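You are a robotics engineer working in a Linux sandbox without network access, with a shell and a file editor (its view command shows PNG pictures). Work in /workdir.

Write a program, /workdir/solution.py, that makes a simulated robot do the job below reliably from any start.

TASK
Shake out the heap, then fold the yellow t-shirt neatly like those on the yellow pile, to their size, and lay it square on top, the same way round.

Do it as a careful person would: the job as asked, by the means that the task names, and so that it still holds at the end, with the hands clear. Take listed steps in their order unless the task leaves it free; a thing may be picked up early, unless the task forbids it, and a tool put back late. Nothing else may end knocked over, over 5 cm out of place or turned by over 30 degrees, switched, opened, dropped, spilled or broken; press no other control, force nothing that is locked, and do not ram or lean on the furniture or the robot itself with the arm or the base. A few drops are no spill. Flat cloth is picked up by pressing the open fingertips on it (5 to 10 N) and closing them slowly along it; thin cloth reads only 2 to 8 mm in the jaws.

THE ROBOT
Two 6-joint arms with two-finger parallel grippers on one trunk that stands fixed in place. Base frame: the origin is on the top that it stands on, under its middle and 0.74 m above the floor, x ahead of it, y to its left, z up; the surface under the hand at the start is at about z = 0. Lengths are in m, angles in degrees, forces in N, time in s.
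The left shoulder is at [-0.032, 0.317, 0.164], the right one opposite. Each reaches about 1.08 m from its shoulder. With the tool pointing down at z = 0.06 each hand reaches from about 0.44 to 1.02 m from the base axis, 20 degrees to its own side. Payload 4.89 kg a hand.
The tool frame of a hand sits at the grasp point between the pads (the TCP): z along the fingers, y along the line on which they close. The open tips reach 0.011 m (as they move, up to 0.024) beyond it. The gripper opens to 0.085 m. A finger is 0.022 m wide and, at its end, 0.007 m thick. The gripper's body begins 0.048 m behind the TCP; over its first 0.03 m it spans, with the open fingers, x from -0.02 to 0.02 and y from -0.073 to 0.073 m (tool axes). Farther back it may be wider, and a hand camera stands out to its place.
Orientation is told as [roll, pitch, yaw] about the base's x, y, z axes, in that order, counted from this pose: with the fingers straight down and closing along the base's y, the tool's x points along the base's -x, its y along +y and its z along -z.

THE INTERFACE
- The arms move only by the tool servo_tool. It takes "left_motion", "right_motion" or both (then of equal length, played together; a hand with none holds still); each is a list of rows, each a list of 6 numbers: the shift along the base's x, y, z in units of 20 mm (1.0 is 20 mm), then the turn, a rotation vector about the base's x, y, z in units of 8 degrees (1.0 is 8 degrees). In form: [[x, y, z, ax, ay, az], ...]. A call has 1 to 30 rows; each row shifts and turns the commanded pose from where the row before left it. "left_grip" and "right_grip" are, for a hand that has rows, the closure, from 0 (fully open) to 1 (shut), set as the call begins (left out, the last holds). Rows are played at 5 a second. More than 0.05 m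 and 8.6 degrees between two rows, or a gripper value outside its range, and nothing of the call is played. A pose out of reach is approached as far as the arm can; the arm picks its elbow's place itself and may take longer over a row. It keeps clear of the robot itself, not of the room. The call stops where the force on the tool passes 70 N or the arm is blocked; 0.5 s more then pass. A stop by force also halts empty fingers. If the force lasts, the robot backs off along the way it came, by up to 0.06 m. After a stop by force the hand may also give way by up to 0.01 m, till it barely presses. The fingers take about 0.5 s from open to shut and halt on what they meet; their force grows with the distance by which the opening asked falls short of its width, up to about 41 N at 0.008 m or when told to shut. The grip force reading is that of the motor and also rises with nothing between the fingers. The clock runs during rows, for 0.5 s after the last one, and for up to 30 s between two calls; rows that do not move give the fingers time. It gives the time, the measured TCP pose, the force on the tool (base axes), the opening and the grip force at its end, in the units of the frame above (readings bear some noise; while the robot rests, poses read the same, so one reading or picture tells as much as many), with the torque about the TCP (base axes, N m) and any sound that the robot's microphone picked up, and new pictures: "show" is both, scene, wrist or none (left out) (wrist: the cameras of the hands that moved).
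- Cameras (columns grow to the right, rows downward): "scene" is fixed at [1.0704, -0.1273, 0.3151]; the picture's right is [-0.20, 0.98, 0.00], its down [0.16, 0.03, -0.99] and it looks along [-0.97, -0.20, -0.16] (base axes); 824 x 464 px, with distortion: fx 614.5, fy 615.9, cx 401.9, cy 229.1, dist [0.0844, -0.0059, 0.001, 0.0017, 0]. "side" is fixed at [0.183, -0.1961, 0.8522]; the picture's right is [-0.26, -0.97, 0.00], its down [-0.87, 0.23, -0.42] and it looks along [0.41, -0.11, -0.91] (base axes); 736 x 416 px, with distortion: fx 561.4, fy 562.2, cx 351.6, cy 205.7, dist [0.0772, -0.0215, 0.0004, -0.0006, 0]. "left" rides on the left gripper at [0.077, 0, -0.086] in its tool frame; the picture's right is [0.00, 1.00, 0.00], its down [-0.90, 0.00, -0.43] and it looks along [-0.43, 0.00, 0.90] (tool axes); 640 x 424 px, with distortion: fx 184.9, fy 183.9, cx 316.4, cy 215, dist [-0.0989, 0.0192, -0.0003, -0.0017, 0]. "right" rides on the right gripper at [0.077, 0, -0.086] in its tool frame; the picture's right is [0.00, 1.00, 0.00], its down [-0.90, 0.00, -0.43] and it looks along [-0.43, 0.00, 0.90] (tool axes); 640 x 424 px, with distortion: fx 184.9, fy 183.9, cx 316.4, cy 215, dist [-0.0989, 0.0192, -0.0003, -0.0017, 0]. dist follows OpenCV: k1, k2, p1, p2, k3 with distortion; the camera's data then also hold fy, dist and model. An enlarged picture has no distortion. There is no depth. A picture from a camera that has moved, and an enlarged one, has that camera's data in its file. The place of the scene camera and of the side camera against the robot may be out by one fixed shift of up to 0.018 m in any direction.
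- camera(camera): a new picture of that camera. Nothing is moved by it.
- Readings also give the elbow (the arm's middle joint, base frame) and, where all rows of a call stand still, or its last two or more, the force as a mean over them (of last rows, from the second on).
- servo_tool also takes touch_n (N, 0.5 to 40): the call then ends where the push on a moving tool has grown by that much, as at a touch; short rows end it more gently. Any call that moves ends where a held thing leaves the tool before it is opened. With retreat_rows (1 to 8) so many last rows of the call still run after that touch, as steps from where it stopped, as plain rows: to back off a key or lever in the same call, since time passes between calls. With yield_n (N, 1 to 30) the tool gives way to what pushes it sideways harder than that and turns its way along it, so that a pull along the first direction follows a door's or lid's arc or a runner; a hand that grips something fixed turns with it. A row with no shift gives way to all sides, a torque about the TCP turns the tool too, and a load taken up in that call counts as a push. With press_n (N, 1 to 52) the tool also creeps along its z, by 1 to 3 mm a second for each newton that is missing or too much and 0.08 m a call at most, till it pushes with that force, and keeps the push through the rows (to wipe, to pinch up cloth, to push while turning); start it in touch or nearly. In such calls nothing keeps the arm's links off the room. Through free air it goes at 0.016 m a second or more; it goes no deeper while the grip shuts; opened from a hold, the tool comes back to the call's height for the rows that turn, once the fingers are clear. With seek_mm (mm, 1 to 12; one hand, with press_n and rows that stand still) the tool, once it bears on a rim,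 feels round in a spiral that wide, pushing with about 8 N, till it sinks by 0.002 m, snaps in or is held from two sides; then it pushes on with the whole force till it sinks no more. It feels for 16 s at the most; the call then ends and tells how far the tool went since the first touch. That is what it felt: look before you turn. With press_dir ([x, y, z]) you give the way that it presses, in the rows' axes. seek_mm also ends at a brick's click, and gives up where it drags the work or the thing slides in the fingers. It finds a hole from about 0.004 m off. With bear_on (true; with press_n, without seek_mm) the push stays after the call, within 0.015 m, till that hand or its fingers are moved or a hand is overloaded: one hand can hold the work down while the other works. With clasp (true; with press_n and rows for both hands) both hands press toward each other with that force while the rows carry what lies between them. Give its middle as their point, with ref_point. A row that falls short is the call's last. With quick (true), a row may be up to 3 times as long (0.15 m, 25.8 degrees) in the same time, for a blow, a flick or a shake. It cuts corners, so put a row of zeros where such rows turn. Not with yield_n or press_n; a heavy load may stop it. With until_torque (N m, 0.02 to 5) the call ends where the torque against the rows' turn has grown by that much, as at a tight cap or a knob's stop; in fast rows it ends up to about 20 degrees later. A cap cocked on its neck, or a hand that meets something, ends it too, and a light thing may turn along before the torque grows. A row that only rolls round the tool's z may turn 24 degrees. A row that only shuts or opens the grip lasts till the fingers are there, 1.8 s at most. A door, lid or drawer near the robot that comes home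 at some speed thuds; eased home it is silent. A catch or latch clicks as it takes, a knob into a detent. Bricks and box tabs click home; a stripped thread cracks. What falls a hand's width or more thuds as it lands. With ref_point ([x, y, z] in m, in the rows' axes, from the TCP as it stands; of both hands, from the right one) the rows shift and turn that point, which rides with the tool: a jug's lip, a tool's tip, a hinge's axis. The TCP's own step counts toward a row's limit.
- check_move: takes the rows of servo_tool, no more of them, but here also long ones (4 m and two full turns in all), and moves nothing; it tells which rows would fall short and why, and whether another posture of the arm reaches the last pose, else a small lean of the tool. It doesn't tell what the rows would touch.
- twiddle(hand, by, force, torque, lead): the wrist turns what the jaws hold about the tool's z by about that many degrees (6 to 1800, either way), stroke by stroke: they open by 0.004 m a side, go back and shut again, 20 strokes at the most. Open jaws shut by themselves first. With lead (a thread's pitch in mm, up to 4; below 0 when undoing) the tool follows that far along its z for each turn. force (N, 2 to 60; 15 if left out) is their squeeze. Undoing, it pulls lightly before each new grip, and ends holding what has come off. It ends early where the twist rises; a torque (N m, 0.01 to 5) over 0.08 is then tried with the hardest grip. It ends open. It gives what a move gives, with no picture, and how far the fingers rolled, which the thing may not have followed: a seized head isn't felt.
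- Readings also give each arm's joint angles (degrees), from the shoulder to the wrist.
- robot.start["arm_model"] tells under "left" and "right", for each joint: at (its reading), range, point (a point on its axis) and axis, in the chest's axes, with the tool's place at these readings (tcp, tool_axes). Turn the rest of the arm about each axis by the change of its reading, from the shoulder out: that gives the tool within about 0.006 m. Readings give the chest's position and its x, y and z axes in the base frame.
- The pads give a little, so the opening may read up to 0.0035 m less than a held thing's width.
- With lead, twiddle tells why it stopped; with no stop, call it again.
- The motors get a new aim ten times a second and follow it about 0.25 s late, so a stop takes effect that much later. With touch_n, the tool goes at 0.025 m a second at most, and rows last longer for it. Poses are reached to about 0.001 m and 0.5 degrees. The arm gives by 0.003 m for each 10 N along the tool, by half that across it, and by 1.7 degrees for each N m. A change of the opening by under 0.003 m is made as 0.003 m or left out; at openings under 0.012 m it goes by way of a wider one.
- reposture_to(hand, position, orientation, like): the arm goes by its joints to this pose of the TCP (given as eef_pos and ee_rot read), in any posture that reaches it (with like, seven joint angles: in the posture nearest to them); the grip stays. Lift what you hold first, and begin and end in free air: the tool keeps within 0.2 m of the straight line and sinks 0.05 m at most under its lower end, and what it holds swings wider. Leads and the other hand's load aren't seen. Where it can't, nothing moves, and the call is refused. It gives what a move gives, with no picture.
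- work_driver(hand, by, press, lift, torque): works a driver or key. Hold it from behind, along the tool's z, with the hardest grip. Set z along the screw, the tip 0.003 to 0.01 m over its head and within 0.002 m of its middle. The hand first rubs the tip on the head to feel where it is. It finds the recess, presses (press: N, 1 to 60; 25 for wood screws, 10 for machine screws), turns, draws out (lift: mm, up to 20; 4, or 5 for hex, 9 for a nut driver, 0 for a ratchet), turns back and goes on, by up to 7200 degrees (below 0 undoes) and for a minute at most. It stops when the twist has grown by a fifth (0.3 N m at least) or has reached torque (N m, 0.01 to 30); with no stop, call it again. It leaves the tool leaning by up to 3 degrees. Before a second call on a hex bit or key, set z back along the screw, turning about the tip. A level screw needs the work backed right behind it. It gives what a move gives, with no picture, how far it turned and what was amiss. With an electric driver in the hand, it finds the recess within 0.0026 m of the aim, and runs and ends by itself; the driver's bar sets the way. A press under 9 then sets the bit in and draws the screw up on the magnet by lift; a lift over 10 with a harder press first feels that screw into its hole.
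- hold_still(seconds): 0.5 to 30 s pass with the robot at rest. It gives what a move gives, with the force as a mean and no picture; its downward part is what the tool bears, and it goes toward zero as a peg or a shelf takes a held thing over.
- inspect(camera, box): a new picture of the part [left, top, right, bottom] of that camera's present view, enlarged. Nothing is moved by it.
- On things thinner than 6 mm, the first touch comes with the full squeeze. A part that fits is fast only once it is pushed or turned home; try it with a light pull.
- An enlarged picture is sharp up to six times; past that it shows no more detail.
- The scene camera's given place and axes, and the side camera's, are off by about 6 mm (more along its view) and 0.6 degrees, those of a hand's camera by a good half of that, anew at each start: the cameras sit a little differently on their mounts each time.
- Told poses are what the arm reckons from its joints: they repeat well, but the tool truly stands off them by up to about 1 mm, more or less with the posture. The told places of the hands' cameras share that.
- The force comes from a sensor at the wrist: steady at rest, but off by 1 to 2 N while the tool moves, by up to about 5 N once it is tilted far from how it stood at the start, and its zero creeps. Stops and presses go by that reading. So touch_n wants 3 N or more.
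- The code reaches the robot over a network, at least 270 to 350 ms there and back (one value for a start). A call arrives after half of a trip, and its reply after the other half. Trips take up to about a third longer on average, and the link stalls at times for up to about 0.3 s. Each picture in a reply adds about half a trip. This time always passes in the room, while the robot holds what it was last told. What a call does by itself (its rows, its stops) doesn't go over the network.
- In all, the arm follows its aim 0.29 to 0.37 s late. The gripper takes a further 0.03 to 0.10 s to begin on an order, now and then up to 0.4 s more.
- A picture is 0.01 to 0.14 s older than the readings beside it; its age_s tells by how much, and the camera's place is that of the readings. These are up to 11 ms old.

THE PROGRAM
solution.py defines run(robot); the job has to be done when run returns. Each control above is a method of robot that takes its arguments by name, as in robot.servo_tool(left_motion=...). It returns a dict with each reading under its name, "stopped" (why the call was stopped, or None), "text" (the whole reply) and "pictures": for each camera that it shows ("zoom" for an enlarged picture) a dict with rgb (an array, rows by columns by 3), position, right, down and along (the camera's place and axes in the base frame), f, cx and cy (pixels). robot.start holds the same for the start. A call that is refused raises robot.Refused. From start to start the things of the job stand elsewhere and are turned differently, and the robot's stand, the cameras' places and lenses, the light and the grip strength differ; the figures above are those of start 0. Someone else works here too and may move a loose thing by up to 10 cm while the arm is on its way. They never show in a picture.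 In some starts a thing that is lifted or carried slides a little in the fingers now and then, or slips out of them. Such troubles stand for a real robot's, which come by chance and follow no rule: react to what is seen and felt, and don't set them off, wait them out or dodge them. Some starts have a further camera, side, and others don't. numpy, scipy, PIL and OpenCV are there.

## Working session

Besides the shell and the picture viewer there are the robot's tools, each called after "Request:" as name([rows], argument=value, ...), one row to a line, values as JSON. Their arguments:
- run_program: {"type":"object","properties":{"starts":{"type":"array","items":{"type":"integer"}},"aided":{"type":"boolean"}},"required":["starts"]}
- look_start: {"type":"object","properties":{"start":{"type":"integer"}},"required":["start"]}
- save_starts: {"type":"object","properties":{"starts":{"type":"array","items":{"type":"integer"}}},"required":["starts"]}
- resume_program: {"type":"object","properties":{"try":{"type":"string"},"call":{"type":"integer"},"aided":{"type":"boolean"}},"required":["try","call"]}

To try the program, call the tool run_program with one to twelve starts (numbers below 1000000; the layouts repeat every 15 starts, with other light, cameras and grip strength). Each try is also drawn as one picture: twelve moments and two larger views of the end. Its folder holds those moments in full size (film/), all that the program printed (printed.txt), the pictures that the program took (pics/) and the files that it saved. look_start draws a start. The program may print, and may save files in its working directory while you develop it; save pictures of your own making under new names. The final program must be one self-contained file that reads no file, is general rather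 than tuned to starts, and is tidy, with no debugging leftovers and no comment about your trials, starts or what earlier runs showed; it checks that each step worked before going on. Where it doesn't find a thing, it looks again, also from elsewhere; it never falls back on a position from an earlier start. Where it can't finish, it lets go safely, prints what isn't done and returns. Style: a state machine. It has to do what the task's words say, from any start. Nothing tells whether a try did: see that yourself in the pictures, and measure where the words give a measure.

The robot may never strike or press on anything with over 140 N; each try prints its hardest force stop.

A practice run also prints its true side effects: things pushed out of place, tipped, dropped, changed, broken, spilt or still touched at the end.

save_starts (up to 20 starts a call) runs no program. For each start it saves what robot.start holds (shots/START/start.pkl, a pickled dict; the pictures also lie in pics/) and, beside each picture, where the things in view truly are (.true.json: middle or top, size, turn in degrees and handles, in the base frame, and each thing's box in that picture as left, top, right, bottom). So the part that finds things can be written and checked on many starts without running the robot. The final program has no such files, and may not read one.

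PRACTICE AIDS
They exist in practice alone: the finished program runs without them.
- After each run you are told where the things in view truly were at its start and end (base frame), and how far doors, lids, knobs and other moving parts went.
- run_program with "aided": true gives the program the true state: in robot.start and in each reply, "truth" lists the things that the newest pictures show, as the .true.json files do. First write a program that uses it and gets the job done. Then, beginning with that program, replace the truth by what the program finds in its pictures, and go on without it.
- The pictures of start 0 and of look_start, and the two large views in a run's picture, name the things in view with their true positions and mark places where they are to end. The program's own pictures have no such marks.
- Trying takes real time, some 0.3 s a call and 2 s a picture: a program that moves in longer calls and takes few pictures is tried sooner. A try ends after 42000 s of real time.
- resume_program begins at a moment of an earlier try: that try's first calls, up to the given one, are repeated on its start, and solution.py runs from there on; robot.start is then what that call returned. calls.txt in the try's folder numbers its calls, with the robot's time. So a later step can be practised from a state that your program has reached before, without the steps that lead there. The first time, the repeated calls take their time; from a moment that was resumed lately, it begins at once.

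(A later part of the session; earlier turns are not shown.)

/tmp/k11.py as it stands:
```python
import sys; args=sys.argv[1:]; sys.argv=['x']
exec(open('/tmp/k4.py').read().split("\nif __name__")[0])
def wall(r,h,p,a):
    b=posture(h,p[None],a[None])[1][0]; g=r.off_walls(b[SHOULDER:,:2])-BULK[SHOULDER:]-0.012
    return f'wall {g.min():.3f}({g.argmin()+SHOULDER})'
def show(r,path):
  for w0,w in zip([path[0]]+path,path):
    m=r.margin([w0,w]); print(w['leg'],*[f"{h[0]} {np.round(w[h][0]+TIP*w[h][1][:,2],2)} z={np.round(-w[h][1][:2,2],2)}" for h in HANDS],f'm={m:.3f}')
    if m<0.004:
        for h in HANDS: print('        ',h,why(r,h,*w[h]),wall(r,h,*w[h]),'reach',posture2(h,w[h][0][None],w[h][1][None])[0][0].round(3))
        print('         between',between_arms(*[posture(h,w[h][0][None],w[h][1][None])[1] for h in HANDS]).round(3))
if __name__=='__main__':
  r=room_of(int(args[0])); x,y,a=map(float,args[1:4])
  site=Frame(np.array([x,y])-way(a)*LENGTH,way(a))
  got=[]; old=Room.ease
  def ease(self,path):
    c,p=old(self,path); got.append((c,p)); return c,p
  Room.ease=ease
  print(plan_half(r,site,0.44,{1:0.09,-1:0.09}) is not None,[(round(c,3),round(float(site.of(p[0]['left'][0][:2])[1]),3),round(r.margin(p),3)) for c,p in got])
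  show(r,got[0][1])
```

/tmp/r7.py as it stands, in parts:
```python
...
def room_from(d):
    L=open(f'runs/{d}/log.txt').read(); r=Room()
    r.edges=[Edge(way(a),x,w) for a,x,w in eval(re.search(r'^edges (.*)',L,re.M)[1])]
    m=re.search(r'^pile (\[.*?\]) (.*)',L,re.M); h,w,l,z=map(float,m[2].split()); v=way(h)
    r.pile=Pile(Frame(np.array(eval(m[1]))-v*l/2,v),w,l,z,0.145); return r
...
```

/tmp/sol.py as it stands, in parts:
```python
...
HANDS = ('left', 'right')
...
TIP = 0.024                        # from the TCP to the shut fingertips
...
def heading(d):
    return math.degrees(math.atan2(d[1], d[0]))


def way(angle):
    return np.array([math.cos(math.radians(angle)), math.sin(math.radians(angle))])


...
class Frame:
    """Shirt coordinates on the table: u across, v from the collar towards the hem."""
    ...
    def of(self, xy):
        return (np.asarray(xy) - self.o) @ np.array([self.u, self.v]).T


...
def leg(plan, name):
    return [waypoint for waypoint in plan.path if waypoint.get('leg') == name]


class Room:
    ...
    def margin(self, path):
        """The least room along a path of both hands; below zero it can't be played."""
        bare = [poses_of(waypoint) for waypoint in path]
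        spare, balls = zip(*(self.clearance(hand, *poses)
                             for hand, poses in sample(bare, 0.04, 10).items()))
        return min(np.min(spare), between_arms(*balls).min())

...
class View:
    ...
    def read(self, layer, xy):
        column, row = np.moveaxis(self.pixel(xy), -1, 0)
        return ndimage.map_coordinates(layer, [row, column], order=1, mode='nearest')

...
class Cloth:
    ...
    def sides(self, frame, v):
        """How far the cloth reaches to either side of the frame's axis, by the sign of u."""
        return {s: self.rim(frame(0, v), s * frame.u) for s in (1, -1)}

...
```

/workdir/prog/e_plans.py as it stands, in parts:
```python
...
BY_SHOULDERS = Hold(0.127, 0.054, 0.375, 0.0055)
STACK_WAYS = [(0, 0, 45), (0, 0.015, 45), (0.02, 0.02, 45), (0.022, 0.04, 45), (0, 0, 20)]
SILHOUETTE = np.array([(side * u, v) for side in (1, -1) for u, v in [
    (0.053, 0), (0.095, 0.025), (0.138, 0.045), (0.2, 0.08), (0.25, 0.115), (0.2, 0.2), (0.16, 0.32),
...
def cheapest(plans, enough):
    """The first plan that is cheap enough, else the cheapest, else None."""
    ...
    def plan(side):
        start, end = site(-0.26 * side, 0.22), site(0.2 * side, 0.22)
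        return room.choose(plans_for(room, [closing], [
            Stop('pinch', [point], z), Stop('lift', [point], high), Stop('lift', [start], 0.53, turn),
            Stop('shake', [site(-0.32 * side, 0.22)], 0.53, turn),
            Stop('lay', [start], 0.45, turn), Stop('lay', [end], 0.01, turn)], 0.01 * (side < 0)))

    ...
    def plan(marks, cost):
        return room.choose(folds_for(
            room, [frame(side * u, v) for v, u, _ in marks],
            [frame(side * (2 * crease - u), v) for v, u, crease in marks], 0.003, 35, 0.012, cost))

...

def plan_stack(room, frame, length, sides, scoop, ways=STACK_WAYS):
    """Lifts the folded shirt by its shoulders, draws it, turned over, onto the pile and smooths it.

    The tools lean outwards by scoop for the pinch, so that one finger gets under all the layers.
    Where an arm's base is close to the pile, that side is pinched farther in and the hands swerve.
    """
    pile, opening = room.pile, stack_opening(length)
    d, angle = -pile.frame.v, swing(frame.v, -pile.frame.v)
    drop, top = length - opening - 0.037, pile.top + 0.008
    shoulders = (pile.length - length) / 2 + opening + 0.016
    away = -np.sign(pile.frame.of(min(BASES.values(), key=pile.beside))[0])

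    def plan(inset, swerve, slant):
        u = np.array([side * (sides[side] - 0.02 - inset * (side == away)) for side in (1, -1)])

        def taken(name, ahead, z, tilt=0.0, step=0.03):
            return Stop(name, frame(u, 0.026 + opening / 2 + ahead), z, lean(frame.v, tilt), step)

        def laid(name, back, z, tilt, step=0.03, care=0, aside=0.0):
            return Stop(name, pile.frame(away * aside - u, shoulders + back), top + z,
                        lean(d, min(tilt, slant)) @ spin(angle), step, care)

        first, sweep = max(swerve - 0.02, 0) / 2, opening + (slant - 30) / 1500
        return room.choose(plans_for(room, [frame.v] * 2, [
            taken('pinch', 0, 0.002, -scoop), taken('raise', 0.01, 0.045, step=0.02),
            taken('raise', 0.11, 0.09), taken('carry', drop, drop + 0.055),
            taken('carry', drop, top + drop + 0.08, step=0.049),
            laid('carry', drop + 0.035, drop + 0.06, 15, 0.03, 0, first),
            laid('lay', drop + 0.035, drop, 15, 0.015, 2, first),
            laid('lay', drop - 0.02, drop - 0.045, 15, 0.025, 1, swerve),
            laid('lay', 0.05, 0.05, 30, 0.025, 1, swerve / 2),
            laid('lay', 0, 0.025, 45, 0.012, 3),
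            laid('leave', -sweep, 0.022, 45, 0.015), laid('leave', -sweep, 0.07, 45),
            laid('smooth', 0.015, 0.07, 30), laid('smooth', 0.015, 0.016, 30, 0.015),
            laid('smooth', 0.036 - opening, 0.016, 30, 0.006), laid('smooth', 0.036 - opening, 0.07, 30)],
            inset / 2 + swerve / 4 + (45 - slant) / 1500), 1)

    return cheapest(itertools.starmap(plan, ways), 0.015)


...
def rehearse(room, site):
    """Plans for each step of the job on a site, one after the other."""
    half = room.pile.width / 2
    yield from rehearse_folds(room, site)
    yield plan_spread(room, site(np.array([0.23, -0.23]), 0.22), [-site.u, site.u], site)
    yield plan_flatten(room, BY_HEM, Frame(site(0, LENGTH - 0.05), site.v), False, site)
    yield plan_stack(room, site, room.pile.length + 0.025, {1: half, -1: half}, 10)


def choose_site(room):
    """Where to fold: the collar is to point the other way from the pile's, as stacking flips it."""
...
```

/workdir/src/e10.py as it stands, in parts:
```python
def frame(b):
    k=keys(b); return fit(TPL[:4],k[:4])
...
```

```bash
cd /workdir; cat prog/d_see.py
```

```text
# ---------------------------------------------------------------- seeing

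FLOOR = -0.74


def project(picture, points):
    """Pixels of points in a picture; far outside for what lies behind the camera."""
    d = points - np.asarray(picture['position'])
    z = d @ np.asarray(picture['along'])
    seen = z > 1e-3
    x, y = (d @ np.asarray(picture[axis]) / np.maximum(z, 1e-3) for axis in ('right', 'down'))
    if picture.get('dist') is not None:
        k1, k2, p1, p2, k3 = picture['dist']
        r = x * x + y * y
        seen &= r < 9
        s = 1 + k1 * r + k2 * r ** 2 + k3 * r ** 3
        x, y = (x * s + 2 * p1 * x * y + p2 * (r + 2 * x * x),
                y * s + p1 * (r + 2 * y * y) + 2 * p2 * x * y)
    pixels = np.stack([picture['f'] * x + picture['cx'],
                       picture.get('fy', picture['f']) * y + picture['cy']], -1)
    return np.where(seen[..., None], pixels, -1e4).astype(np.float32)


class View:
    """A hand camera's picture, redrawn as a map of the level plane at height z."""

    def __init__(self, picture, middle, z, half=0.42, cell=0.002):
        self.picture, self.z, self.cell = picture, z, cell
        self.corner = np.asarray(middle, float) + half
        n = int(2 * half / cell)
        self.xy = self.place(np.stack(np.meshgrid(np.arange(n), np.arange(n)), -1))
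        pixels = project(picture, np.dstack([self.xy, np.full((n, n), z)]))
        rows, columns = picture['rgb'].shape[:2]
        rows = min(rows, picture['cy'] + 0.2 * picture['f'])  # the fingers begin there
        self.seen = ((pixels > 1) & (pixels < [columns - 2, rows - 2])).all(-1)
        rgb = cv2.remap(picture['rgb'], pixels, None, cv2.INTER_LINEAR)
        self.rgb = cv2.GaussianBlur(rgb, (0, 0), 0.6).astype(np.float32)
        bright = self.rgb[..., :2].max(-1)
        self.cloth = (bright - self.rgb[..., 2] > 0.48 * bright) & (bright > 30) & self.seen

    def place(self, pixel):
        return self.corner - np.asarray(pixel, float)[..., ::-1] * self.cell

    def pixel(self, xy):
        return ((self.corner - np.asarray(xy, float)) / self.cell)[..., ::-1]

    def read(self, layer, xy):
        column, row = np.moveaxis(self.pixel(xy), -1, 0)
        return ndimage.map_coordinates(layer, [row, column], order=1, mode='nearest')

    def hidden_by(self, pile):
        """The part of the map that the pile covers."""
        eye, foot = np.asarray(self.picture['position']), pile.corners(0.008)
        top = eye[:2] + (foot - eye[:2]) * (eye[2] - self.z) / (eye[2] - pile.height)
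        hull = cv2.convexHull(np.int32(self.pixel(np.r_[foot, top])))
        return cv2.fillPoly(np.zeros(self.seen.shape, np.uint8), [hull], 1) > 0

    def pieces(self, mask):
        mask = cv2.morphologyEx(mask.astype(np.uint8), cv2.MORPH_OPEN, np.ones((3, 3)))
        contours = cv2.findContours(mask, cv2.RETR_EXTERNAL, cv2.CHAIN_APPROX_NONE)[0]
        return [c for c in contours if cv2.contourArea(c) * self.cell ** 2 > 0.006]

    def cloth_near(self, xy, without=None):
        """The piece of cloth nearest to a point, leaving out a pile; None if there is none."""
        pieces = self.pieces(self.cloth & ~self.hidden_by(without) if without else self.cloth)
        point = tuple(self.pixel(xy).tolist())
        if not pieces:
            return None
        return Cloth(self, max(pieces, key=lambda c: cv2.pointPolygonTest(c, point, True)))


class Part:
    """A stretch of the shirt's outline, given by its right half, and the seam that runs along it."""

    def __init__(self, half, inward, seam=None):
        corners = np.array([(-u, v) for u, v in half[::-1]] + half)
        points, normals = [], []
        for a, b in zip(corners, corners[1:]):
            count = round(norm(b - a) / 0.008)
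            points += [a + (b - a) * (i + 0.5) / count for i in range(count)]
            normals += [perp(unit(b - a)) * inward] * count
        self.points, self.normals, self.seam = np.array(points), np.array(normals), seam


def arc(half_width, v, bow):
    u = np.linspace(-half_width, half_width, 30)
    return np.c_[u, v - bow * u * u]


LENGTH = 0.43       # of the flat shirt, from the collar's tips to the hem
PRINT_AREA = 0.0024  # of the green picture on its chest
COLLAR_LINE = [(0.025, 0.011), (0.053, 0), (0.06, 0.013)]
COLLAR = Part(COLLAR_LINE + [(0.08, 0.021)], 1, arc(0.05, 0.031, 4.2))
NECK = Part(COLLAR_LINE + [(0.138, 0.044)], 1, COLLAR.seam)
HEM = Part([(0.154, 0), (0.155, -0.06)], -1, arc(0.13, -0.018, 0))

Fit = namedtuple('Fit', 'misfit frame')


class Cloth:
    """One piece of cloth in a view."""

    def __init__(self, view, contour):
        self.view = view
        self.mask = cv2.drawContours(np.zeros(view.seen.shape, np.uint8), [contour], 0, 1, -1) > 0
        self.points = view.xy[self.mask]
        self.outline = view.place(contour[:, 0])
        self.middle = self.points.mean(0)
        self.whole = bool(ndimage.binary_erosion(view.seen, iterations=2)[self.mask].all())
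        inside, outside = (ndimage.distance_transform_edt(m) for m in (self.mask, ~self.mask))
        depth = np.where(self.mask, inside - 0.5, 0.5 - outside)
        self.depth = cv2.GaussianBlur(depth, (0, 0), 1) * view.cell
        hue = view.rgb[..., 1] / (view.rgb[..., 0] + 1)
        self.print = view.xy[(hue > 1.35 * np.median(hue[self.mask])) & (self.depth > 0.003)]
        self.print_shown = len(self.print) * view.cell ** 2 / PRINT_AREA
        shade = np.log(view.rgb[..., :2].sum(-1) + 10)
        self.seams = cv2.GaussianBlur(shade, (0, 0), 3) - cv2.GaussianBlur(shade, (0, 0), 0.7)

    def within(self, xy):
        """How far points lie within the outline."""
        return self.view.read(self.depth, xy)

    def inward(self, xy, reach=0.004):
        slope = np.stack([self.within(xy + d) - self.within(xy - d) for d in np.eye(2) * reach], -1)
        return slope / np.maximum(norm(slope, axis=-1, keepdims=True), 1e-9)

    def rim(self, start, d):
        """How far the cloth reaches from a point along d."""
        t = np.arange(0, 0.5, 0.001)
        return t[self.within(start + t[:, None] * d) > 0].max(initial=0)

    def sides(self, frame, v):
        """How far the cloth reaches to either side of the frame's axis, by the sign of u."""
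        return {s: self.rim(frame(0, v), s * frame.u) for s in (1, -1)}

    def reach(self, frame, side, first, last):
        """Where the outline reaches farthest to one side between two values of v: its v and u."""
        u, v = frame.of(self.outline).T
        k = np.argmax(np.where((first < v) & (v < last), side * u - 0.3 * abs(v - first - 0.05), -1))
        return v[k], side * u[k]

    def length(self, frame):
        """How far the cloth reaches along the frame's axis."""
        return np.mean([self.rim(frame(u, 0), frame.v) for u in (-0.04, 0, 0.04)])

    def midline(self, frame, first, last):
        """The frame, moved and turned to lie midway between the sides from one v to another."""
        v = np.linspace(first, last, 8)
        sides = [self.sides(frame, x) for x in v]
        slope, u = np.polyfit(v, [(s[1] - s[-1]) / 2 for s in sides], 1)
        return Frame(frame(u, 0), frame.v + slope * frame.u)

    def ends(self, bias):
        """Points of the outline that stick out most, one for each direction; bias favours one."""
        spokes = self.outline - self.middle
        worth = norm(spokes, axis=1) + spokes @ bias
        while worth.max() > 0:
            point = self.outline[worth.argmax()]
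            yield point
            worth[norm(self.outline - point, axis=1) < 0.08] = 0

    def tip(self, point):
        """Where to pinch a corner of the outline, and the way into the cloth from there."""
        d = unit(self.points[norm(self.points - point, axis=1) < 0.035].mean(0) - point)
        return point + 0.016 * d, d

    def seam(self, frame, line):
        """How clearly a seam shows along a line."""
        return max(self.view.read(self.seams, frame(line[:, 0], line[:, 1] + shift)).mean()
                   for shift in np.linspace(-0.008, 0.008, 9))

    def settle(self, part, frame):
        """Slides a part of the outline from a frame onto the cloth's rim."""
        origin, axes = frame.o, np.array([frame.u, frame.v])
        for _ in range(12):
            xy = part.points @ axes + origin
            middle, error, slope = xy.mean(0), self.within(xy), self.inward(xy)
            weight = 1 / np.sqrt(1 + (error / 0.005) ** 2)
            rates = np.c_[slope, (perp((xy - middle).T).T * slope).sum(1)] * weight[:, None]
            move = np.linalg.solve(rates.T @ rates + np.diag([1e-2, 1e-2, 1e-4]),
                                   -rates.T @ (error * weight))
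            turn = spin(math.degrees(move[2]))[:2, :2].T
            origin, axes = (origin - middle) @ turn + middle + move[:2], axes @ turn
        xy = part.points @ axes + origin
        askew = 1 - (self.inward(xy) * (part.normals @ axes)).sum(1)
        misfit = np.minimum(abs(self.within(xy)), 0.02).mean() + 0.01 * askew.mean()
        return Fit(misfit, Frame(origin, axes[1]))

    def find(self, part):
        """The place along the whole rim where a part of the outline and its seam fit best."""
        rim = self.outline[::3]
        normal = self.inward(rim, 0.012)
        fits = []
        for k in np.array([1, 3, 5]) * len(part.points) // 6:
            angle = np.arctan2(normal[:, 1], normal[:, 0]) - math.radians(heading(part.normals[k]))
            axes = Rotation.from_rotvec(np.outer(-angle, UP)).as_matrix()[:, :2, :2]
            origin = rim - part.points[k] @ axes
            xy, inward = part.points @ axes + origin[:, None], part.normals @ axes
            error = sum(np.minimum(abs(self.within(xy + d * inward) - d), 0.02).mean(1)
                        for d in (0.008, -0.008))
            fits += [self.settle(part, Frame(origin[i], axes[i, 1])) for i in np.argsort(error)[:3]]
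        fits = [Fit(misfit + 0.004 * np.clip(1 - self.seam(frame, part.seam) / 0.025, 0, 1), frame)
                for misfit, frame in fits]
        return min(fits, key=lambda fit: fit.misfit)

    def collar_near(self, frame):
        """The frame, moved to where the collar has got to; None if it doesn't show there."""
        fit = min((self.settle(COLLAR, Frame(frame(u, v), frame.v))
                   for u in (-0.03, -0.015, 0, 0.015, 0.03) for v in (0, 0.02)),
                  key=lambda fit: fit.misfit)
        log('   collar', fit.misfit, frame.of(fit.frame.o), swing(frame.v, fit.frame.v))
        if fit.misfit < 0.004 and abs(swing(frame.v, fit.frame.v)) < 20:
            return Frame(fit.frame.o, frame.v)
        return None

    def box(self):
        """The smallest rectangle round the cloth: its middle, long direction, length and width."""
        middle, size, angle = cv2.minAreaRect(self.outline.astype(np.float32))
        return np.array(middle), way(angle + 90 * (size[1] > size[0])), max(size), min(size)

    def squareness(self):
        _, _, length, width = self.box()
        return len(self.points) * self.view.cell ** 2 / (length * width)


def overview(pictures, z):
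    return [View(picture, (0.2, 0), z, 1.2, 0.008) for picture in pictures]


def table_outline(pictures):
    """The table's four edges, all taken for walls; the table is told by its tint."""
    tints = []
    for view in overview(pictures, 0):
        red, green, blue = np.moveaxis(view.rgb, -1, 0)
        total = red + green + blue + 1
        plain = view.seen & (total > 120) & (blue > 0.7 * np.maximum(red, green))
        tint = np.where(plain, (2 * green - red - blue) / total, np.nan)
        tints.append(tint - np.nanmedian(tint[norm(view.xy - (0.3, 0), axis=-1) < 0.22]))
    known = np.isfinite(tints).any(0)
    xy = view.xy[known]
    vote = np.clip(np.nanmedian(np.array(tints)[:, known], 0) / 0.02 + 1, -1, 1)
    marks = np.arange(-1.6, 1.6, 0.004)

    def rectangle(angle):
        normals = np.array([way(angle + 90 * k) for k in range(4)])
        far, limits = xy @ normals.T, normals @ (0.3, 0) + 0.15
        for k in list(range(4)) * 3:
            band = np.delete(far < limits, k, 1).all(1)
            sums = np.histogram(far[band, k], marks, weights=vote[band])[0].cumsum()
            limits[k] = marks[1 + sums.argmax()]
        return sums.max(), angle, normals, limits

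    best = max(map(rectangle, range(0, 90, 3)), key=lambda found: found[0])
    best = max(map(rectangle, best[1] + np.linspace(-2, 2, 9)), key=lambda found: found[0])
    return [Edge(normal, limit, True) for normal, limit in zip(*best[2:])]


def floor_behind(pictures, edge, edges):
    """Whether two pictures show the same pattern on the floor, running along behind an edge."""
    patterns, bands = [], []
    for picture in pictures:
        view, eye = View(picture, (0.3, 0), FLOOR, 2.4, 0.015), np.asarray(picture['position'])
        slopes = np.gradient(cv2.GaussianBlur(np.log(view.rgb.sum(-1) + 30), (0, 0), 1.5))
        patterns.append(np.clip(np.dstack(slopes) @ perp(edge.normal), -0.01, 0.01))
        xy = eye[:2] + (view.xy - eye[:2]) * eye[2] / (eye[2] - FLOOR)
        bands.append(ndimage.binary_erosion(view.seen, iterations=5)
                     & (sum(edge.beyond(xy) > 0 for edge in edges) == 1)
                     & (0.04 < edge.beyond(xy)) & (edge.beyond(xy) < 0.45))
    for i, j in itertools.combinations(range(len(pictures)), 2):
        both = bands[i] & bands[j]
        log('   floor', heading(edge.normal), i, j, both.sum() > 300 and np.corrcoef(patterns[i][both], patterns[j][both])[0, 1])
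        if both.sum() > 300 and np.corrcoef(patterns[i][both], patterns[j][both])[0, 1] > 0.22:
            return True
    return False


def open_edges(pictures, edges, poses, cloths):
    """The edges; one is no wall if the robot is over it, or cloth is near and the floor shows."""
    robot = np.concatenate([MAST[0]] + [posture(hand, p[None], axes[None])[1][0]
                                        for hand, (p, axes) in poses.items()])

    def free(edge):
        return edge.beyond(robot[:, :2]).max() > 0 or (
            any(edge.beyond(cloth.middle) > -0.25 for cloth in cloths)
            and floor_behind(pictures, edge, edges))

    return [edge._replace(wall=not free(edge)) for edge in edges]


def find_cloths(pictures, edges):
    """The pieces of cloth on the table, the squarest first."""
    views = overview(pictures, 0.03)
    votes = sum(view.cloth * 1.0 - 0.4 * view.seen for view in views)
    mask = (votes > 0) & np.all([edge.beyond(views[0].xy) < 0.05 for edge in edges], 0)
    return sorted((Cloth(views[0], piece) for piece in views[0].pieces(mask)),
                  key=lambda cloth: -cloth.squareness())


def locate_print(sights, near):
    """The height of the chest print near a point and the offsets of the hands' cameras that make
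    the rays to it meet, or None."""
    rows, sums = [0.05 * np.eye(7)[3:]], [np.zeros(4)]
    for hand, picture in sights:
        cloth = View(picture, near, 0.04, 0.2).cloth_near(near)
        if cloth and 0.7 < cloth.print_shown < 1.4:
            ray = unit(at(cloth.print.mean(0), cloth.view.z) - picture['position'])
            across = np.eye(3) - np.outer(ray, ray)
            slack = -np.array([picture['right'], picture['down']]).T
            rows.append(across @ np.hstack([np.eye(3)] + [slack * (hand == other) for other in HANDS]))
            sums.append(across @ picture['position'])
    rows, sums = np.concatenate(rows), np.concatenate(sums)
    found = np.linalg.lstsq(rows, sums, rcond=None)[0]
    log('print', found, len(sums), abs(rows @ found - sums).max())
    if len(sums) < 13 or abs(rows @ found - sums).max() > 0.004:
        return None
    return found[2], dict(zip(HANDS, found[3:].reshape(2, 2)))


def read_pile(cloth):
    """The top shirt of a pile, or None if the cloth is not a folded shirt with its print up."""
    if not cloth or not cloth.whole or cloth.squareness() < 0.85 or cloth.print_shown < 0.6:
        return None
    middle, down, length, width = cloth.box()
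    down = down * np.sign((cloth.print.mean(0) - middle) @ down)
    frame = Frame(middle - down * length / 2, down)
    return Pile(frame, width, length, cloth.view.z, frame.of(cloth.print.mean(0))[1])


def is_bare(cloth, pile):
    """Whether the pile looks as it did before the shirt was laid on it."""
    now = read_pile(cloth)
    return bool(now) and max(abs(now.width - pile.width), abs(now.length - pile.length),
                             abs(now.print_at - pile.print_at)) < 0.005


def lies_flat(cloth, frame, hem, neck):
    """Whether hem and shoulders both show, squarely and at the shirt's full length."""
    u, v = neck.frame.of(hem.frame.o)
    width = min(sum(cloth.sides(frame, x).values()) for x in (0.25, 0.32, 0.39))
    log('see', hem.misfit, neck.misfit, u, v, width, cloth.print_shown, heading(hem.frame.v), heading(neck.frame.v))
    return (hem.misfit < 0.0045 and neck.misfit < 0.005 and abs(u) < 0.03
            and v > LENGTH - 0.02 and width > 0.275)


def side_marks(cloth, frame, side, width):
    """Where sleeve and hem of one side still have to be folded in: v, u and the u of the fold."""
    sleeve, out = cloth.reach(frame, side, 0.06, 0.2)
    sleeve += 0.012 * (out > 0.21)
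    marks = []
    for v, inset, loss in ((sleeve, 0.014, 0.011 if out > 0.2 else 0.005),
                           (cloth.length(frame) - 0.02, 0.012, 0.008)):
        sides = cloth.sides(frame, v)
        if sides[side] > width / 2 + 0.03:
            if sides[-side] < width / 2 + 0.03:
                crease = width / 2 + np.clip(0.7 * (width / 2 - sides[-side]), -0.01, 0.01)
            else:
                crease = width / 2 + 0.01 * (v > 0.3)  # the first fold draws the hem along
            marks.append((v, sides[side] - inset, crease + loss))
    return marks


def is_packet(cloth, frame, pile):
    """Whether the shirt is folded square, to the size of those on the pile."""
    length = cloth.length(frame)
    widths = [sum(cloth.sides(frame, v).values()) for v in np.linspace(0.05, length - 0.03, 5)]
    log('   packet', length, np.array(widths), cloth.squareness())
    return (0.01 < length - pile.length < 0.045 and cloth.squareness() > 0.86
            and max(abs(width - pile.width) for width in widths) < 0.03)


def left_behind(pictures, frame):
    """Whether cloth still lies where the shoulders were lifted from."""
    v = np.linspace(0.03, 0.055, 5)
    for side, picture in itertools.product((1, -1), pictures):
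        view = View(picture, frame.o, 0.004, 0.15)
        patch = np.concatenate([frame(side * u, v) for u in (0.045, 0.06, 0.075)])
        log('   left behind', side, view.read(view.cloth * 1.0, patch).mean(), view.read(view.seen * 1.0, patch).mean())
        if view.read(view.cloth * 1.0, patch).mean() > 0.6:
            return True
    return False


def tops_pile(cloth, pile):
    """Whether a shirt lies square on the pile, print up and collar the same way."""
    if not cloth or cloth.print_shown < 0.6:
        return False
    uv = pile.frame.of(cloth.outline)
    edges = np.r_[uv.min(0), uv.max(0)] - [-pile.width / 2, 0, pile.width / 2, pile.length]
    u, v = pile.frame.of(cloth.print.mean(0))
    log('   check', edges, u, v, pile.print_at, cloth.squareness(), cloth.print_shown)
    larger = edges[2:] - edges[:2]
    return (abs(edges).max() < 0.018 and -0.015 < larger.min() and larger.max() < 0.023
            and abs(u) < 0.018 and -0.028 < v - pile.print_at < 0.013 and cloth.squareness() > 0.87)
```

```bash
cd /workdir; cat prog/f_job.py prog/z_dev.py; cat /tmp/r8.py; cat tools/build.py
```

```text
# ---------------------------------------------------------------- the job

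class State(Enum):
    SURVEY = auto()      # find the table, the pile, the shirt and a site to fold on
    SHAKE = auto()       # shake the shirt out by one end and lay it down as a line
    SPREAD = auto()      # hold it up by both ends of that line and lay it open
    FLATTEN = auto()     # hold it up by hem or shoulders until it lies flat and face down
    FOLD_SIDES = auto()
    FOLD_HALF = auto()
    STACK = auto()
    CHECK = auto()
    DONE = auto()


VISITS = {State.SURVEY: 5, State.SHAKE: 12, State.SPREAD: 13, State.FLATTEN: 28, State.FOLD_SIDES: 28,
          State.FOLD_HALF: 8, State.STACK: 9, State.CHECK: 5}  # the most to each state


class Lost(Trouble):
    """A thing is not where it was last seen."""


class Job:
    """Each step looks first, acts only on what it finds, and gives the next state."""

    def __init__(self, robot):
        self.robot = robot
        self.room = Room()
        self.arms = Arms(robot, self.room)
        self.visits = Counter()
        self.site = None     # the frame in which the shirt is to lie flat
        self.pile_at = None  # where the pile was when that was chosen
        self.spot = None     # where the shirt should be
        self.frame = None    # its own frame, while it is being folded
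        self.cloth = None    # the newest sight of it
        self.holds = []      # how it has been hung since it was shaken out
        self.folds = 0       # folds begun since it lay flat
        self.missed = 0      # lifts of the folded shirt that left layers behind

    def run(self, state=State.SURVEY):
        steps = {State.SURVEY: self.survey, State.SHAKE: self.shake, State.SPREAD: self.spread,
                 State.FLATTEN: self.flatten, State.FOLD_SIDES: self.fold_sides,
                 State.FOLD_HALF: self.fold_half, State.STACK: self.stack, State.CHECK: self.check}
        while state is not State.DONE:
            self.visits[state] += 1
            if self.visits[state] > VISITS[state]:
                print(f'Not done: the shirt is not folded neatly on the pile (stuck at {state.name}).')
                return self.stand_clear()
            log('==', state.name, self.arms.last['clock'])
            try:
                state = steps[state]()
            except (Trouble, self.robot.Refused) as trouble:
                print(f'{state.name}: {trouble}')
                log('!! TROUBLE', repr(trouble))
                self.let_go()
                if isinstance(trouble, Lost):
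                    state = State.SURVEY
                elif state is State.FOLD_HALF:
                    state = State.FOLD_SIDES
        print('The shirt is folded and lies on the pile.')

    def let_go(self):
        with suppress(Trouble, self.robot.Refused):
            self.arms.put_back()

    def stand_clear(self):
        with suppress(Trouble, self.robot.Refused):
            self.arms.travel({hand: self.room.parks(hand)[0][0] for hand in HANDS})

    # ------------------------------------------------------------ looking

    def see_shirt(self, z=0.004, size=0.27):
        """Looks down on the shirt, a second time if part of it was out of sight."""
        for _ in range(2):
            picture = self.arms.look(self.spot, 0.54, size)
            self.cloth = View(picture, self.spot, z).cloth_near(self.spot, without=self.room.pile)
            if not self.cloth:
                raise Lost('the shirt is not in sight')
            self.spot = self.cloth.middle
            if self.cloth.whole:
                break
        return self.cloth

    def look_at_pile(self, xy):
        return self.arms.look(xy, 0.45, 0.13)

    def find_pile_again(self):
        pile = self.room.pile
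        view = View(self.look_at_pile(pile.middle), pile.middle, pile.height, 0.3)
        found = read_pile(view.cloth_near(pile.middle))
        log('pile again', found and (found.middle.round(4), round(heading(found.frame.v), 1), round(found.width, 3), round(found.length, 3)))
        if found:
            self.room.pile = found

    # ------------------------------------------------------------ steps

    def survey(self):
        pictures, apart = [], 0.26 + 0.07 * (0, 1, -1)[(self.visits[State.SURVEY] - 1) % 3]
        if not self.room.edges:  # the elbows come forwards, out of the way of walls yet unknown
            self.arms.travel({hand: (np.array([0.48, *p[1:]]), axes)
                              for hand, (p, axes) in self.arms.aim.items()})
        for x, tilt in ((0.48, 0), (0.34, 32)):
            self.arms.travel({hand: (np.array([x, apart * SIDE[hand], 0.42]), lean(AHEAD, tilt) @ DOWN)
                              for hand in HANDS}, dict.fromkeys(HANDS, OPEN), show='wrist')
            pictures += [self.arms.last['pictures'][hand] for hand in HANDS]
        known = self.room.pile
        edges = self.room.edges if known else table_outline(pictures)
        cloths = find_cloths(pictures, edges)
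        if known:
            cloths.sort(key=lambda cloth: norm(cloth.middle - known.middle))
        else:
            self.room.edges = open_edges(pictures, edges, self.arms.aim, cloths)
        log('edges', [(round(heading(e.normal)), round(float(e.distance), 3), bool(e.wall)) for e in self.room.edges])
        if len(cloths) < 2:
            if not self.site:
                raise Lost('the pile and the heap are not both in sight')
            self.spot = known.middle
            return State.SHAKE
        near = cloths[0].middle
        found = locate_print(self.arms.look_round(near, 0.47, 0.08), near)
        if not found:
            raise Lost('the pile is not in sight')
        height, offsets = found
        self.arms.offsets = {hand: self.arms.offsets[hand] + offsets[hand] for hand in HANDS}
        pile = read_pile(View(self.look_at_pile(near), near, height, 0.3).cloth_near(near))
        if not pile:
            raise Lost('the pile is not in sight')
        log('pile', pile.middle, heading(pile.frame.v), pile.width, pile.length, pile.height)
        self.room.pile = pile
        self.site, self.pile_at = choose_site(self.room), pile.middle
        log('chosen', self.site.o, heading(self.site.v))
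        self.spot = max(cloths[1:], key=lambda cloth: len(cloth.points)).middle
        return State.SHAKE

    def places_to_pick(self):
        """Pinches that would lift the shirt, the best first: point, line of closing and height."""
        pile = self.room.pile
        on_pile = pile.beside(self.spot) == 0
        if on_pile:
            picture = self.look_at_pile(pile.middle)
            cloth = View(picture, pile.middle, 0.004, 0.3).cloth_near(pile.middle, without=pile)
            if is_bare(View(picture, pile.middle, pile.height, 0.3).cloth_near(pile.middle), pile):
                raise Lost('the shirt is not on the pile')
        else:
            if self.visits[State.SHAKE] > 1:
                self.find_pile_again()
            cloth = self.see_shirt(size=0.1)
        if cloth:
            base = min(BASES.values(), key=lambda base: norm(base - cloth.middle))
            for point, closing in map(cloth.tip, cloth.ends(0.3 * unit(cloth.middle - base))):
                if self.room.pile.beside(point) > 0.05 and self.room.on_table(point) > 0.025:
                    yield point, closing, 0.003
        if on_pile:
            v = pile.length * (0.25, 0.5, 0.75)[self.visits[State.SHAKE] % 3]
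            for closing in (pile.frame.v, pile.frame.u):
                yield pile.frame(0, v), closing, pile.top + 0.03

    def shake(self):
        places = list(self.places_to_pick())
        if norm(self.room.pile.middle - self.pile_at) > 0.03:
            self.site, self.pile_at = choose_site(self.room), self.room.pile.middle
        plans = (plan_shake(self.room, *place, self.site) for place in places)
        self.arms.pinch(cheapest(plans, math.inf), 0.047)
        self.arms.follow('lift')
        self.arms.shake(0.12 * self.site.u, 3)
        self.arms.follow('lay')
        self.arms.release()
        self.spot, self.holds = self.site(0, 0.22), []
        return State.SPREAD

    def hang(self, plan, width, give, site):
        """Holds the cloth taut between both hands, shakes it and lays it out on a site."""
        self.arms.pinch(plan, width)
        self.arms.follow('lift')
        self.arms.stretch(give)
        self.arms.shake(0.1 * site.v, 2)
        self.arms.follow('lay')
        self.arms.release()
        self.spot = site(0, LENGTH / 2)

    def spread(self):
        cloth, site = self.see_shirt(), self.site
        first = max(cloth.outline, key=lambda point: point @ site.u)
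        second = max(cloth.outline, key=lambda point: norm(point - first))
        points, closing = zip(cloth.tip(first), cloth.tip(second))
        log('line', first, second, norm(first - second))
        plan = norm(first - second) > 0.3 and plan_spread(self.room, np.array(points), closing, site)
        if not plan:
            return State.SHAKE
        self.hang(plan, 0.047, 0.12, site)
        return State.FLATTEN

    def flatten(self):
        cloth = self.see_shirt()
        hem, neck = cloth.find(HEM), cloth.find(NECK)
        frame = Frame(neck.frame.o, hem.frame.o - neck.frame.o)
        face_up = cloth.print_shown > 0.7
        flat = lies_flat(cloth, frame, hem, neck)
        if (flat and cloth.print_shown < 0.1 and norm(frame.o - self.site.o) < 0.06
                and abs(swing(frame.v, self.site.v)) < 12 and all(rehearse_folds(self.room, frame))):
            self.frame, self.folds = frame, 0
            return State.FOLD_SIDES
        ends = [(BY_HEM, hem), (BY_SHOULDERS, neck)]
        if face_up or (not flat and self.holds[-1:] == [BY_HEM]):
            ends.reverse()
        ends = [(hold, fit.frame) for hold, fit in ends if fit.misfit < hold.misfit]
        if ends and len(self.holds) < 5:
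            for site in self.sites_towards(ends[0][1], face_up):
                for hold, frame in ends:
                    plan = plan_flatten(self.room, hold, frame, face_up, site)
                    if plan:
                        log('hold', 'hem' if hold is BY_HEM else 'shoulders', face_up, site.o, heading(site.v), plan.cost)
                        self.holds.append(hold)
                        self.hang(plan, 0.04, 0.06, site)
                        return State.FLATTEN
        return State.SHAKE

    def sites_towards(self, frame, face_up):
        """The site, then places on the way to it, for when the hands can't turn the shirt at once."""
        yield self.site
        turn = swing(self.site.v, -frame.v if face_up else frame.v)
        for angle in (turn / 2, turn / 2 - math.copysign(180, turn)):
            for _, site in sites_at(self.room, heading(self.site.v) + angle):
                yield site

    def fold_sides(self):
        cloth = self.see_shirt() if self.folds else self.cloth
        frame = cloth.collar_near(self.frame)
        if self.folds > 5:
            return State.SHAKE
        if not frame or cloth.length(frame) < LENGTH - 0.035:
            return State.FLATTEN
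        self.frame = frame
        log('   sides', cloth.length(frame), [tuple(np.round(list(cloth.sides(frame, v).values()), 3).tolist()) for v in (0.05, 0.1, 0.15, 0.22, 0.3, 0.39)])
        for side in (1, -1):
            marks = side_marks(cloth, frame, side, self.room.pile.width)
            if marks:
                log('   marks', side, np.array(marks))
                self.folds += 1
                self.arms.pinch(plan_side(self.room, frame, side, marks), 0.035)
                self.arms.follow('fold')
                self.arms.release()
                return State.FOLD_SIDES
        return State.FOLD_HALF

    def fold_half(self):
        self.folds += 1
        length = self.cloth.length(self.frame)
        self.frame = self.cloth.midline(self.frame, 0.06, length - 0.03)
        sides = self.cloth.sides(self.frame, length - 0.03)
        self.arms.pinch(plan_half(self.room, self.frame, length, sides), 0.04, 8)
        self.arms.follow('fold')
        self.arms.release()
        self.spot = self.frame(0, self.room.pile.length / 2)
        return State.STACK

    def stack(self):
        cloth = self.see_shirt(0.012, 0.13)
        frame = cloth.collar_near(self.frame)
        if not frame or not is_packet(cloth, frame, self.room.pile):
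            return State.SHAKE
        length = cloth.length(frame)
        self.frame = frame = cloth.midline(frame, 0.05, length - 0.03)
        sides = cloth.sides(frame, 0.07)
        self.find_pile_again()
        scoop = 10 + 5 * self.missed
        plan = plan_stack(self.room, frame, length, sides, scoop)
        self.arms.pinch(plan, stack_opening(length), 9)
        self.arms.follow('raise', show='wrist')
        if left_behind(self.arms.last['pictures'].values(), frame):
            self.missed += 1
            raise Trouble('not all layers came up')
        self.arms.follow('carry')
        self.spot = self.room.pile.middle
        self.arms.follow('lay')
        self.arms.release(leg(plan, 'leave'))
        self.arms.go(leg(plan, 'smooth'), dict.fromkeys(HANDS, 0))
        return State.CHECK

    def stroke_collar(self):
        plan = plan_stroke(self.room)
        if plan:
            self.arms.travel(poses_of(plan.path[0]), dict.fromkeys(plan.hands, 0.045), plan.path[1:])

    def check(self):
        pile = self.room.pile
        log('before', tops_pile(View(self.look_at_pile(pile.middle), pile.middle, pile.top + 0.018, 0.3).cloth_near(pile.middle), pile))
        self.stroke_collar()
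        view = View(self.look_at_pile(pile.middle), pile.middle, pile.top + 0.018, 0.3)
        return State.DONE if tops_pile(view.cloth_near(pile.middle), pile) else State.SHAKE


def run(robot):
    Job(robot).run()


LOG = open('log.txt', 'w')
CALLS = [0]


def log(*a):
    print(*[np.round(x, 4).tolist() if isinstance(x, (np.ndarray, np.floating, float)) else x for x in a], file=LOG, flush=True)


def log_call(L):
    CALLS[0] += 1
    if L is None:
        return log(f'#{CALLS[0]} inspect')
    f = lambda h: f"{h[0]}={np.round(L[h+'_eef_pos'],3).tolist()} {np.round(L[h+'_ee_rot']).astype(int).tolist()} w={L[h+'_grip_width']} F={np.round(L[h+'_force']).astype(int).tolist()}"
    log(f"#{CALLS[0]} t={L['clock']} {(L.get('stopped') or '')[:90]} {f('left')} {f('right')}".replace(', ', ','))
    if 'reach' in L['text'] or 'short' in L['text']:
        log('   TEXT', [l for l in L['text'].splitlines() if 'reach' in l or 'short' in l])
    if L['clock'] > LIMIT:
        raise TimeUp


class TimeUp(BaseException):
    pass


class Spy:
    def __init__(self, robot):
        self.robot = robot

    def __getattr__(self, name):
        return getattr(self.robot, name)

    def inspect(self, **k):
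        return self.told(self.robot.inspect(**k))

    def servo_tool(self, **k):
        return self.told(self.robot.servo_tool(**k))

    def told(self, o):
        for t in o.get('truth') or []:
            if 'shirt' in t['name'] and (t['name'].startswith('yellow') or t['centre'][2] > 0.02):
                log('   TRUTH', str({k: v for k, v in t.items() if k not in ('box', 'boxes')}).replace(', ', ',')[:600])
        return o


def run(robot):
    try:
        Job(Spy(robot)).run()
    except TimeUp:
        print('time cap')


LIMIT = 290
import sys; A2=sys.argv[1:]; sys.argv=['x']
exec(open('/tmp/r7.py').read().split("\nif __name__")[0])
r=room_from(A2[0]); r.pile=r.pile._replace(height=0.034); pile=r.pile; d=-pile.frame.v
site=Frame((float(A2[1]),float(A2[2])),way(float(A2[3])))
for wy in STACK_WAYS:
    p=plan_stack(r,site,pile.length+0.027,{1:0.09,-1:0.09},10,[wy]); print(wy,p and (round(p.cost,3),round(r.margin(p.path),4)))
path=plan_stack(r,site,pile.length+0.027,{1:0.09,-1:0.09},10).path
for w0,w in zip([path[0]]+path,path):
    o=[]
    for h in HANDS:
        p,a=w[h]; tip=p+TIP*a[:,2]; z=-a[:,2]
        o.append(f"{h[0]} uv={np.round(pile.frame.of(tip[:2]),2)} z={tip[2]:.2f} t={math.degrees(math.atan2(z[:2]@d,z[2])):.0f} s={math.degrees(math.asin(z[:2]@pile.frame.u)):.0f}")
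    m=r.margin([w0,w])
    if m<0.008:
        print(w['leg'],*o,f'm={m:.3f}')
        print('        ',*[f"{h[0]}: {why(r,h,*w[h])}" for h in HANDS],'between',between_arms(*[posture(h,w[h][0][None],w[h][1][None])[1] for h in HANDS]).round(3))
import sys,re
dev='dev' in sys.argv
parts=[open(f'/workdir/prog/{n}.py').read().rstrip('\n') for n in ('a_geo','b_room','c_arms','d_see','e_plans','f_job') if __import__('os').path.exists(f'/workdir/prog/{n}.py')]
s='\n\n\n'.join(parts)+'\n'
if dev: s+=open('/workdir/prog/z_dev.py').read()+(open('/workdir/prog/z_exp.py').read() if 'exp' in sys.argv else '')
else: s=''.join(l for l in s.splitlines(True) if not re.match(r'\s*log(_call)?\(',l))
open(sys.argv[sys.argv.index('-o')+1] if '-o' in sys.argv else '/workdir/solution.py','w').write(s)
```

```bash
cd /workdir; cat /tmp/r7.py; grep -h "chosen\|pile again\|packet" runs/026_start{182,187,181}/log.txt
```

```text
import sys,re,glob,time; ARGS=sys.argv[1:]; sys.argv=['x']
exec(open('/tmp/k11.py').read().split("\nif __name__")[0])
def room_from(d):
    L=open(f'runs/{d}/log.txt').read(); r=Room()
    r.edges=[Edge(way(a),x,w) for a,x,w in eval(re.search(r'^edges (.*)',L,re.M)[1])]
    m=re.search(r'^pile (\[.*?\]) (.*)',L,re.M); h,w,l,z=map(float,m[2].split()); v=way(h)
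    r.pile=Pile(Frame(np.array(eval(m[1]))-v*l/2,v),w,l,z,0.145); return r
if __name__=='__main__':
  for d in ARGS:
    t=time.time(); print('\n',d,end=''); r=room_from(d)
    if r.pile.height>0.036 or r.pile.height<0.032: r.pile=r.pile._replace(height=0.034)
    try: s=choose_site(r); p=plan_stroke(r); print('\n  ->',s.o.round(3),round(heading(s.v)),f'{time.time()-t:.1f}s stroke',p and (p.hands,round(p.cost,3)))
    except Trouble as e: print(e,f'{time.time()-t:.1f}s')
chosen [0.2255, 0.0558] 3.7966
   packet 0.2443 [0.176, 0.184, 0.19, 0.187, 0.183] 0.9162
pile again (array([ 0.1182, -0.2335]), 173.5, 0.187, 0.221)
pile again (array([ 0.1177, -0.2332]), 173.4, 0.186, 0.219)
chosen [0.1352, 0.0801] -2.6804
   packet 0.2477 [0.171, 0.188, 0.185, 0.183, 0.181] 0.9136
pile again (array([ 0.0216, -0.1746]), 166.8, 0.182, 0.218)
chosen [0.245, 0.0063] 0.9744
   packet 0.2477 [0.173, 0.199, 0.199, 0.199, 0.194] 0.8841
pile again (array([ 0.1538, -0.2234]), 161.0, 0.187, 0.222)
pile again (array([ 0.1526, -0.2231]), 160.8, 0.184, 0.219)
```

```bash
cd /workdir; python - <<'E'
import re
p='prog/e_plans.py'; s=open(p).read()
s=s.replace("""STACK_WAYS = [(0, 0, 45), (0, 0.015, 45), (0.02, 0.02, 45), (0.022, 0.04, 45), (0, 0, 20)]
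""","""STACK_WAYS = [(0, 0, 45), (0, 0.015, 45), (0.01, 0.008, 45), (0.02, 0.02, 45), (0.022, 0.04, 45),
              (0, 0, 20)]  # inset, swerve and slant
""")
s=s.replace("def plan_stack(room, frame, length, sides, scoop, ways=STACK_WAYS):","def plan_stack(room, frame, length, sides, scoop, shortfalls=(0, 0.012, 0.025, 0.04)):")
s=s.replace("""    Where an arm's base is close to the pile, that side is pinched farther in and the hands swerve.
""","""    Where an arm's base is close to the pile, that side is pinched farther in and the hands swerve,
    or else they stop short of the pile's far end.
""")
s=s.replace("    def plan(inset, swerve, slant):\n        u = np.array([side * (sides[side] - 0.02 - inset * (side == away)) for side in (1, -1)])",
"    def plan(short, inset, swerve, slant):\n        u = np.array([side * (min(sides[side], pile.width / 2 + 0.005) - 0.02 - inset * (side == away))\n                      for side in (1, -1)])")
s=s.replace("""            laid('carry', drop + 0.035, drop + 0.06, 15, 0.03, 0, first),
            laid('lay', drop + 0.035, drop, 15, 0.015, 2, first),
            laid('lay', drop - 0.02, drop - 0.045, 15, 0.025, 1, swerve),
            laid('lay', 0.05, 0.05, 30, 0.025, 1, swerve / 2),
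""","""            laid('carry', drop + 0.035 - short, drop + 0.06, 15, 0.03, 0, first),
            laid('lay', drop + 0.035 - short, drop, 15, 0.015, 2, first),
            laid('lay', drop - 0.02 - short, drop - 0.045, 15, 0.025, 1, swerve),
            laid('lay', 0.05 - short / 2, 0.05, 30, 0.025, 1, swerve / 2),
""")
s=s.replace("""            inset / 2 + swerve / 4 + (45 - slant) / 1500), 1)

    return cheapest(itertools.starmap(plan, ways), 0.015)
""","""            2 * short + inset / 2 + swerve / 4 + (45 - slant) / 1500), 1)

    return cheapest((cheapest((plan(short, *way) for way in STACK_WAYS), 0.015)
                     for short in shortfalls), math.inf)
""")
s=s.replace("{1: half, -1: half}, 10)\n\n\ndef choose_site","{1: half, -1: half}, 10, (0, 0.012))\n\n\ndef choose_site")
s=s.replace("(plan(short, *way) for way in STACK_WAYS)","(plan(short, *how) for how in STACK_WAYS)")
open(p,'w').write(s)
E
python tools/build.py dev -o /tmp/sol.py
cat > /tmp/r9.py <<'E'
import sys,time; A2=sys.argv[1:]; sys.argv=['x']
exec(open('/tmp/r7.py').read().split("\nif __name__")[0])
rng=np.random.default_rng(0)
r=room_from(A2[0]); p0=r.pile._replace(height=0.034)
for k in range(int(A2[4])):
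    r.pile=p0._replace(frame=Frame(p0.frame.o+rng.normal(0,0.004,2),way(heading(p0.frame.v)+rng.normal(0,1))))
    site=Frame(np.array((float(A2[1]),float(A2[2])))+rng.normal(0,0.012,2),way(float(A2[3])+rng.normal(0,3)))
    t=time.time(); L=rng.uniform(0.235,0.258); sd={1:rng.uniform(.085,.102),-1:rng.uniform(.085,.102)}
    p=plan_stack(r,site,L,sd,10)
    far=p and max(r.pile.frame.of((w[h][0]+TIP*w[h][1][:,2])[:2])[1] for w in leg(p,'lay') for h in HANDS)
    print(round(L,3),np.round(list(sd.values()),3),p and (round(p.cost,3),round(r.margin(p.path),4),round(far,3)),f'{time.time()-t:.1f}s',flush=True)
E
(python /tmp/r9.py 026_start187 0.1352 0.0801 -2.7 10 > /tmp/o7.txt 2>&1 &  python /tmp/r9.py 026_start182 0.2255 0.0558 3.8 10 > /tmp/o2.txt 2>&1; wait); cat /tmp/o7.txt; echo; cat /tmp/o2.txt
```

```text
0.249 [0.097 0.094] (np.float64(0.072), np.float64(0.0002), np.float64(0.248)) 6.6s
0.239 [0.1   0.094] (np.float64(0.142), np.float64(0.0015), np.float64(0.231)) 6.9s
0.249 [0.092 0.102] (np.float64(0.144), np.float64(0.0017), np.float64(0.236)) 12.5s
0.252 [0.094 0.09 ] (np.float64(0.061), np.float64(0.0005), np.float64(0.249)) 5.6s
0.249 [0.091 0.092] (np.float64(0.179), np.float64(0.0009), np.float64(0.247)) 8.4s
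0.241 [0.1   0.086] (np.float64(0.078), np.float64(0.0007), np.float64(0.243)) 8.5s
0.244 [0.088 0.087] (np.float64(0.066), np.float64(0.0013), np.float64(0.245)) 5.6s
0.237 [0.096 0.101] (np.float64(0.103), np.float64(0.0028), np.float64(0.23)) 14.9s
0.252 [0.093 0.094] (np.float64(0.077), np.float64(0.0028), np.float64(0.249)) 7.6s
0.252 [0.101 0.101] (np.float64(0.134), np.float64(0.0039), np.float64(0.224)) 18.1s

0.249 [0.097 0.094] (np.float64(0.056), np.float64(0.0011), np.float64(0.249)) 9.9s
0.239 [0.1   0.094] (np.float64(0.053), np.float64(0.0001), np.float64(0.244)) 7.9s
0.249 [0.092 0.102] (np.float64(0.046), np.float64(0.0045), np.float64(0.249)) 6.2s
0.252 [0.094 0.09 ] (np.float64(0.061), np.float64(0.0023), np.float64(0.25)) 9.2s
0.249 [0.091 0.092] (np.float64(0.066), np.float64(0.0028), np.float64(0.249)) 10.3s
0.241 [0.1   0.086] (np.float64(0.144), np.float64(0.0051), np.float64(0.245)) 10.6s
0.244 [0.088 0.087] (np.float64(0.06), np.float64(0.0012), np.float64(0.247)) 6.6s
0.237 [0.096 0.101] (np.float64(0.051), np.float64(0.0094), np.float64(0.243)) 10.1s
0.252 [0.093 0.094] (np.float64(0.144), np.float64(0.0055), np.float64(0.251)) 11.0s
0.252 [0.101 0.101] (np.float64(0.053), np.float64(0.0066), np.float64(0.25)) 7.6s
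```

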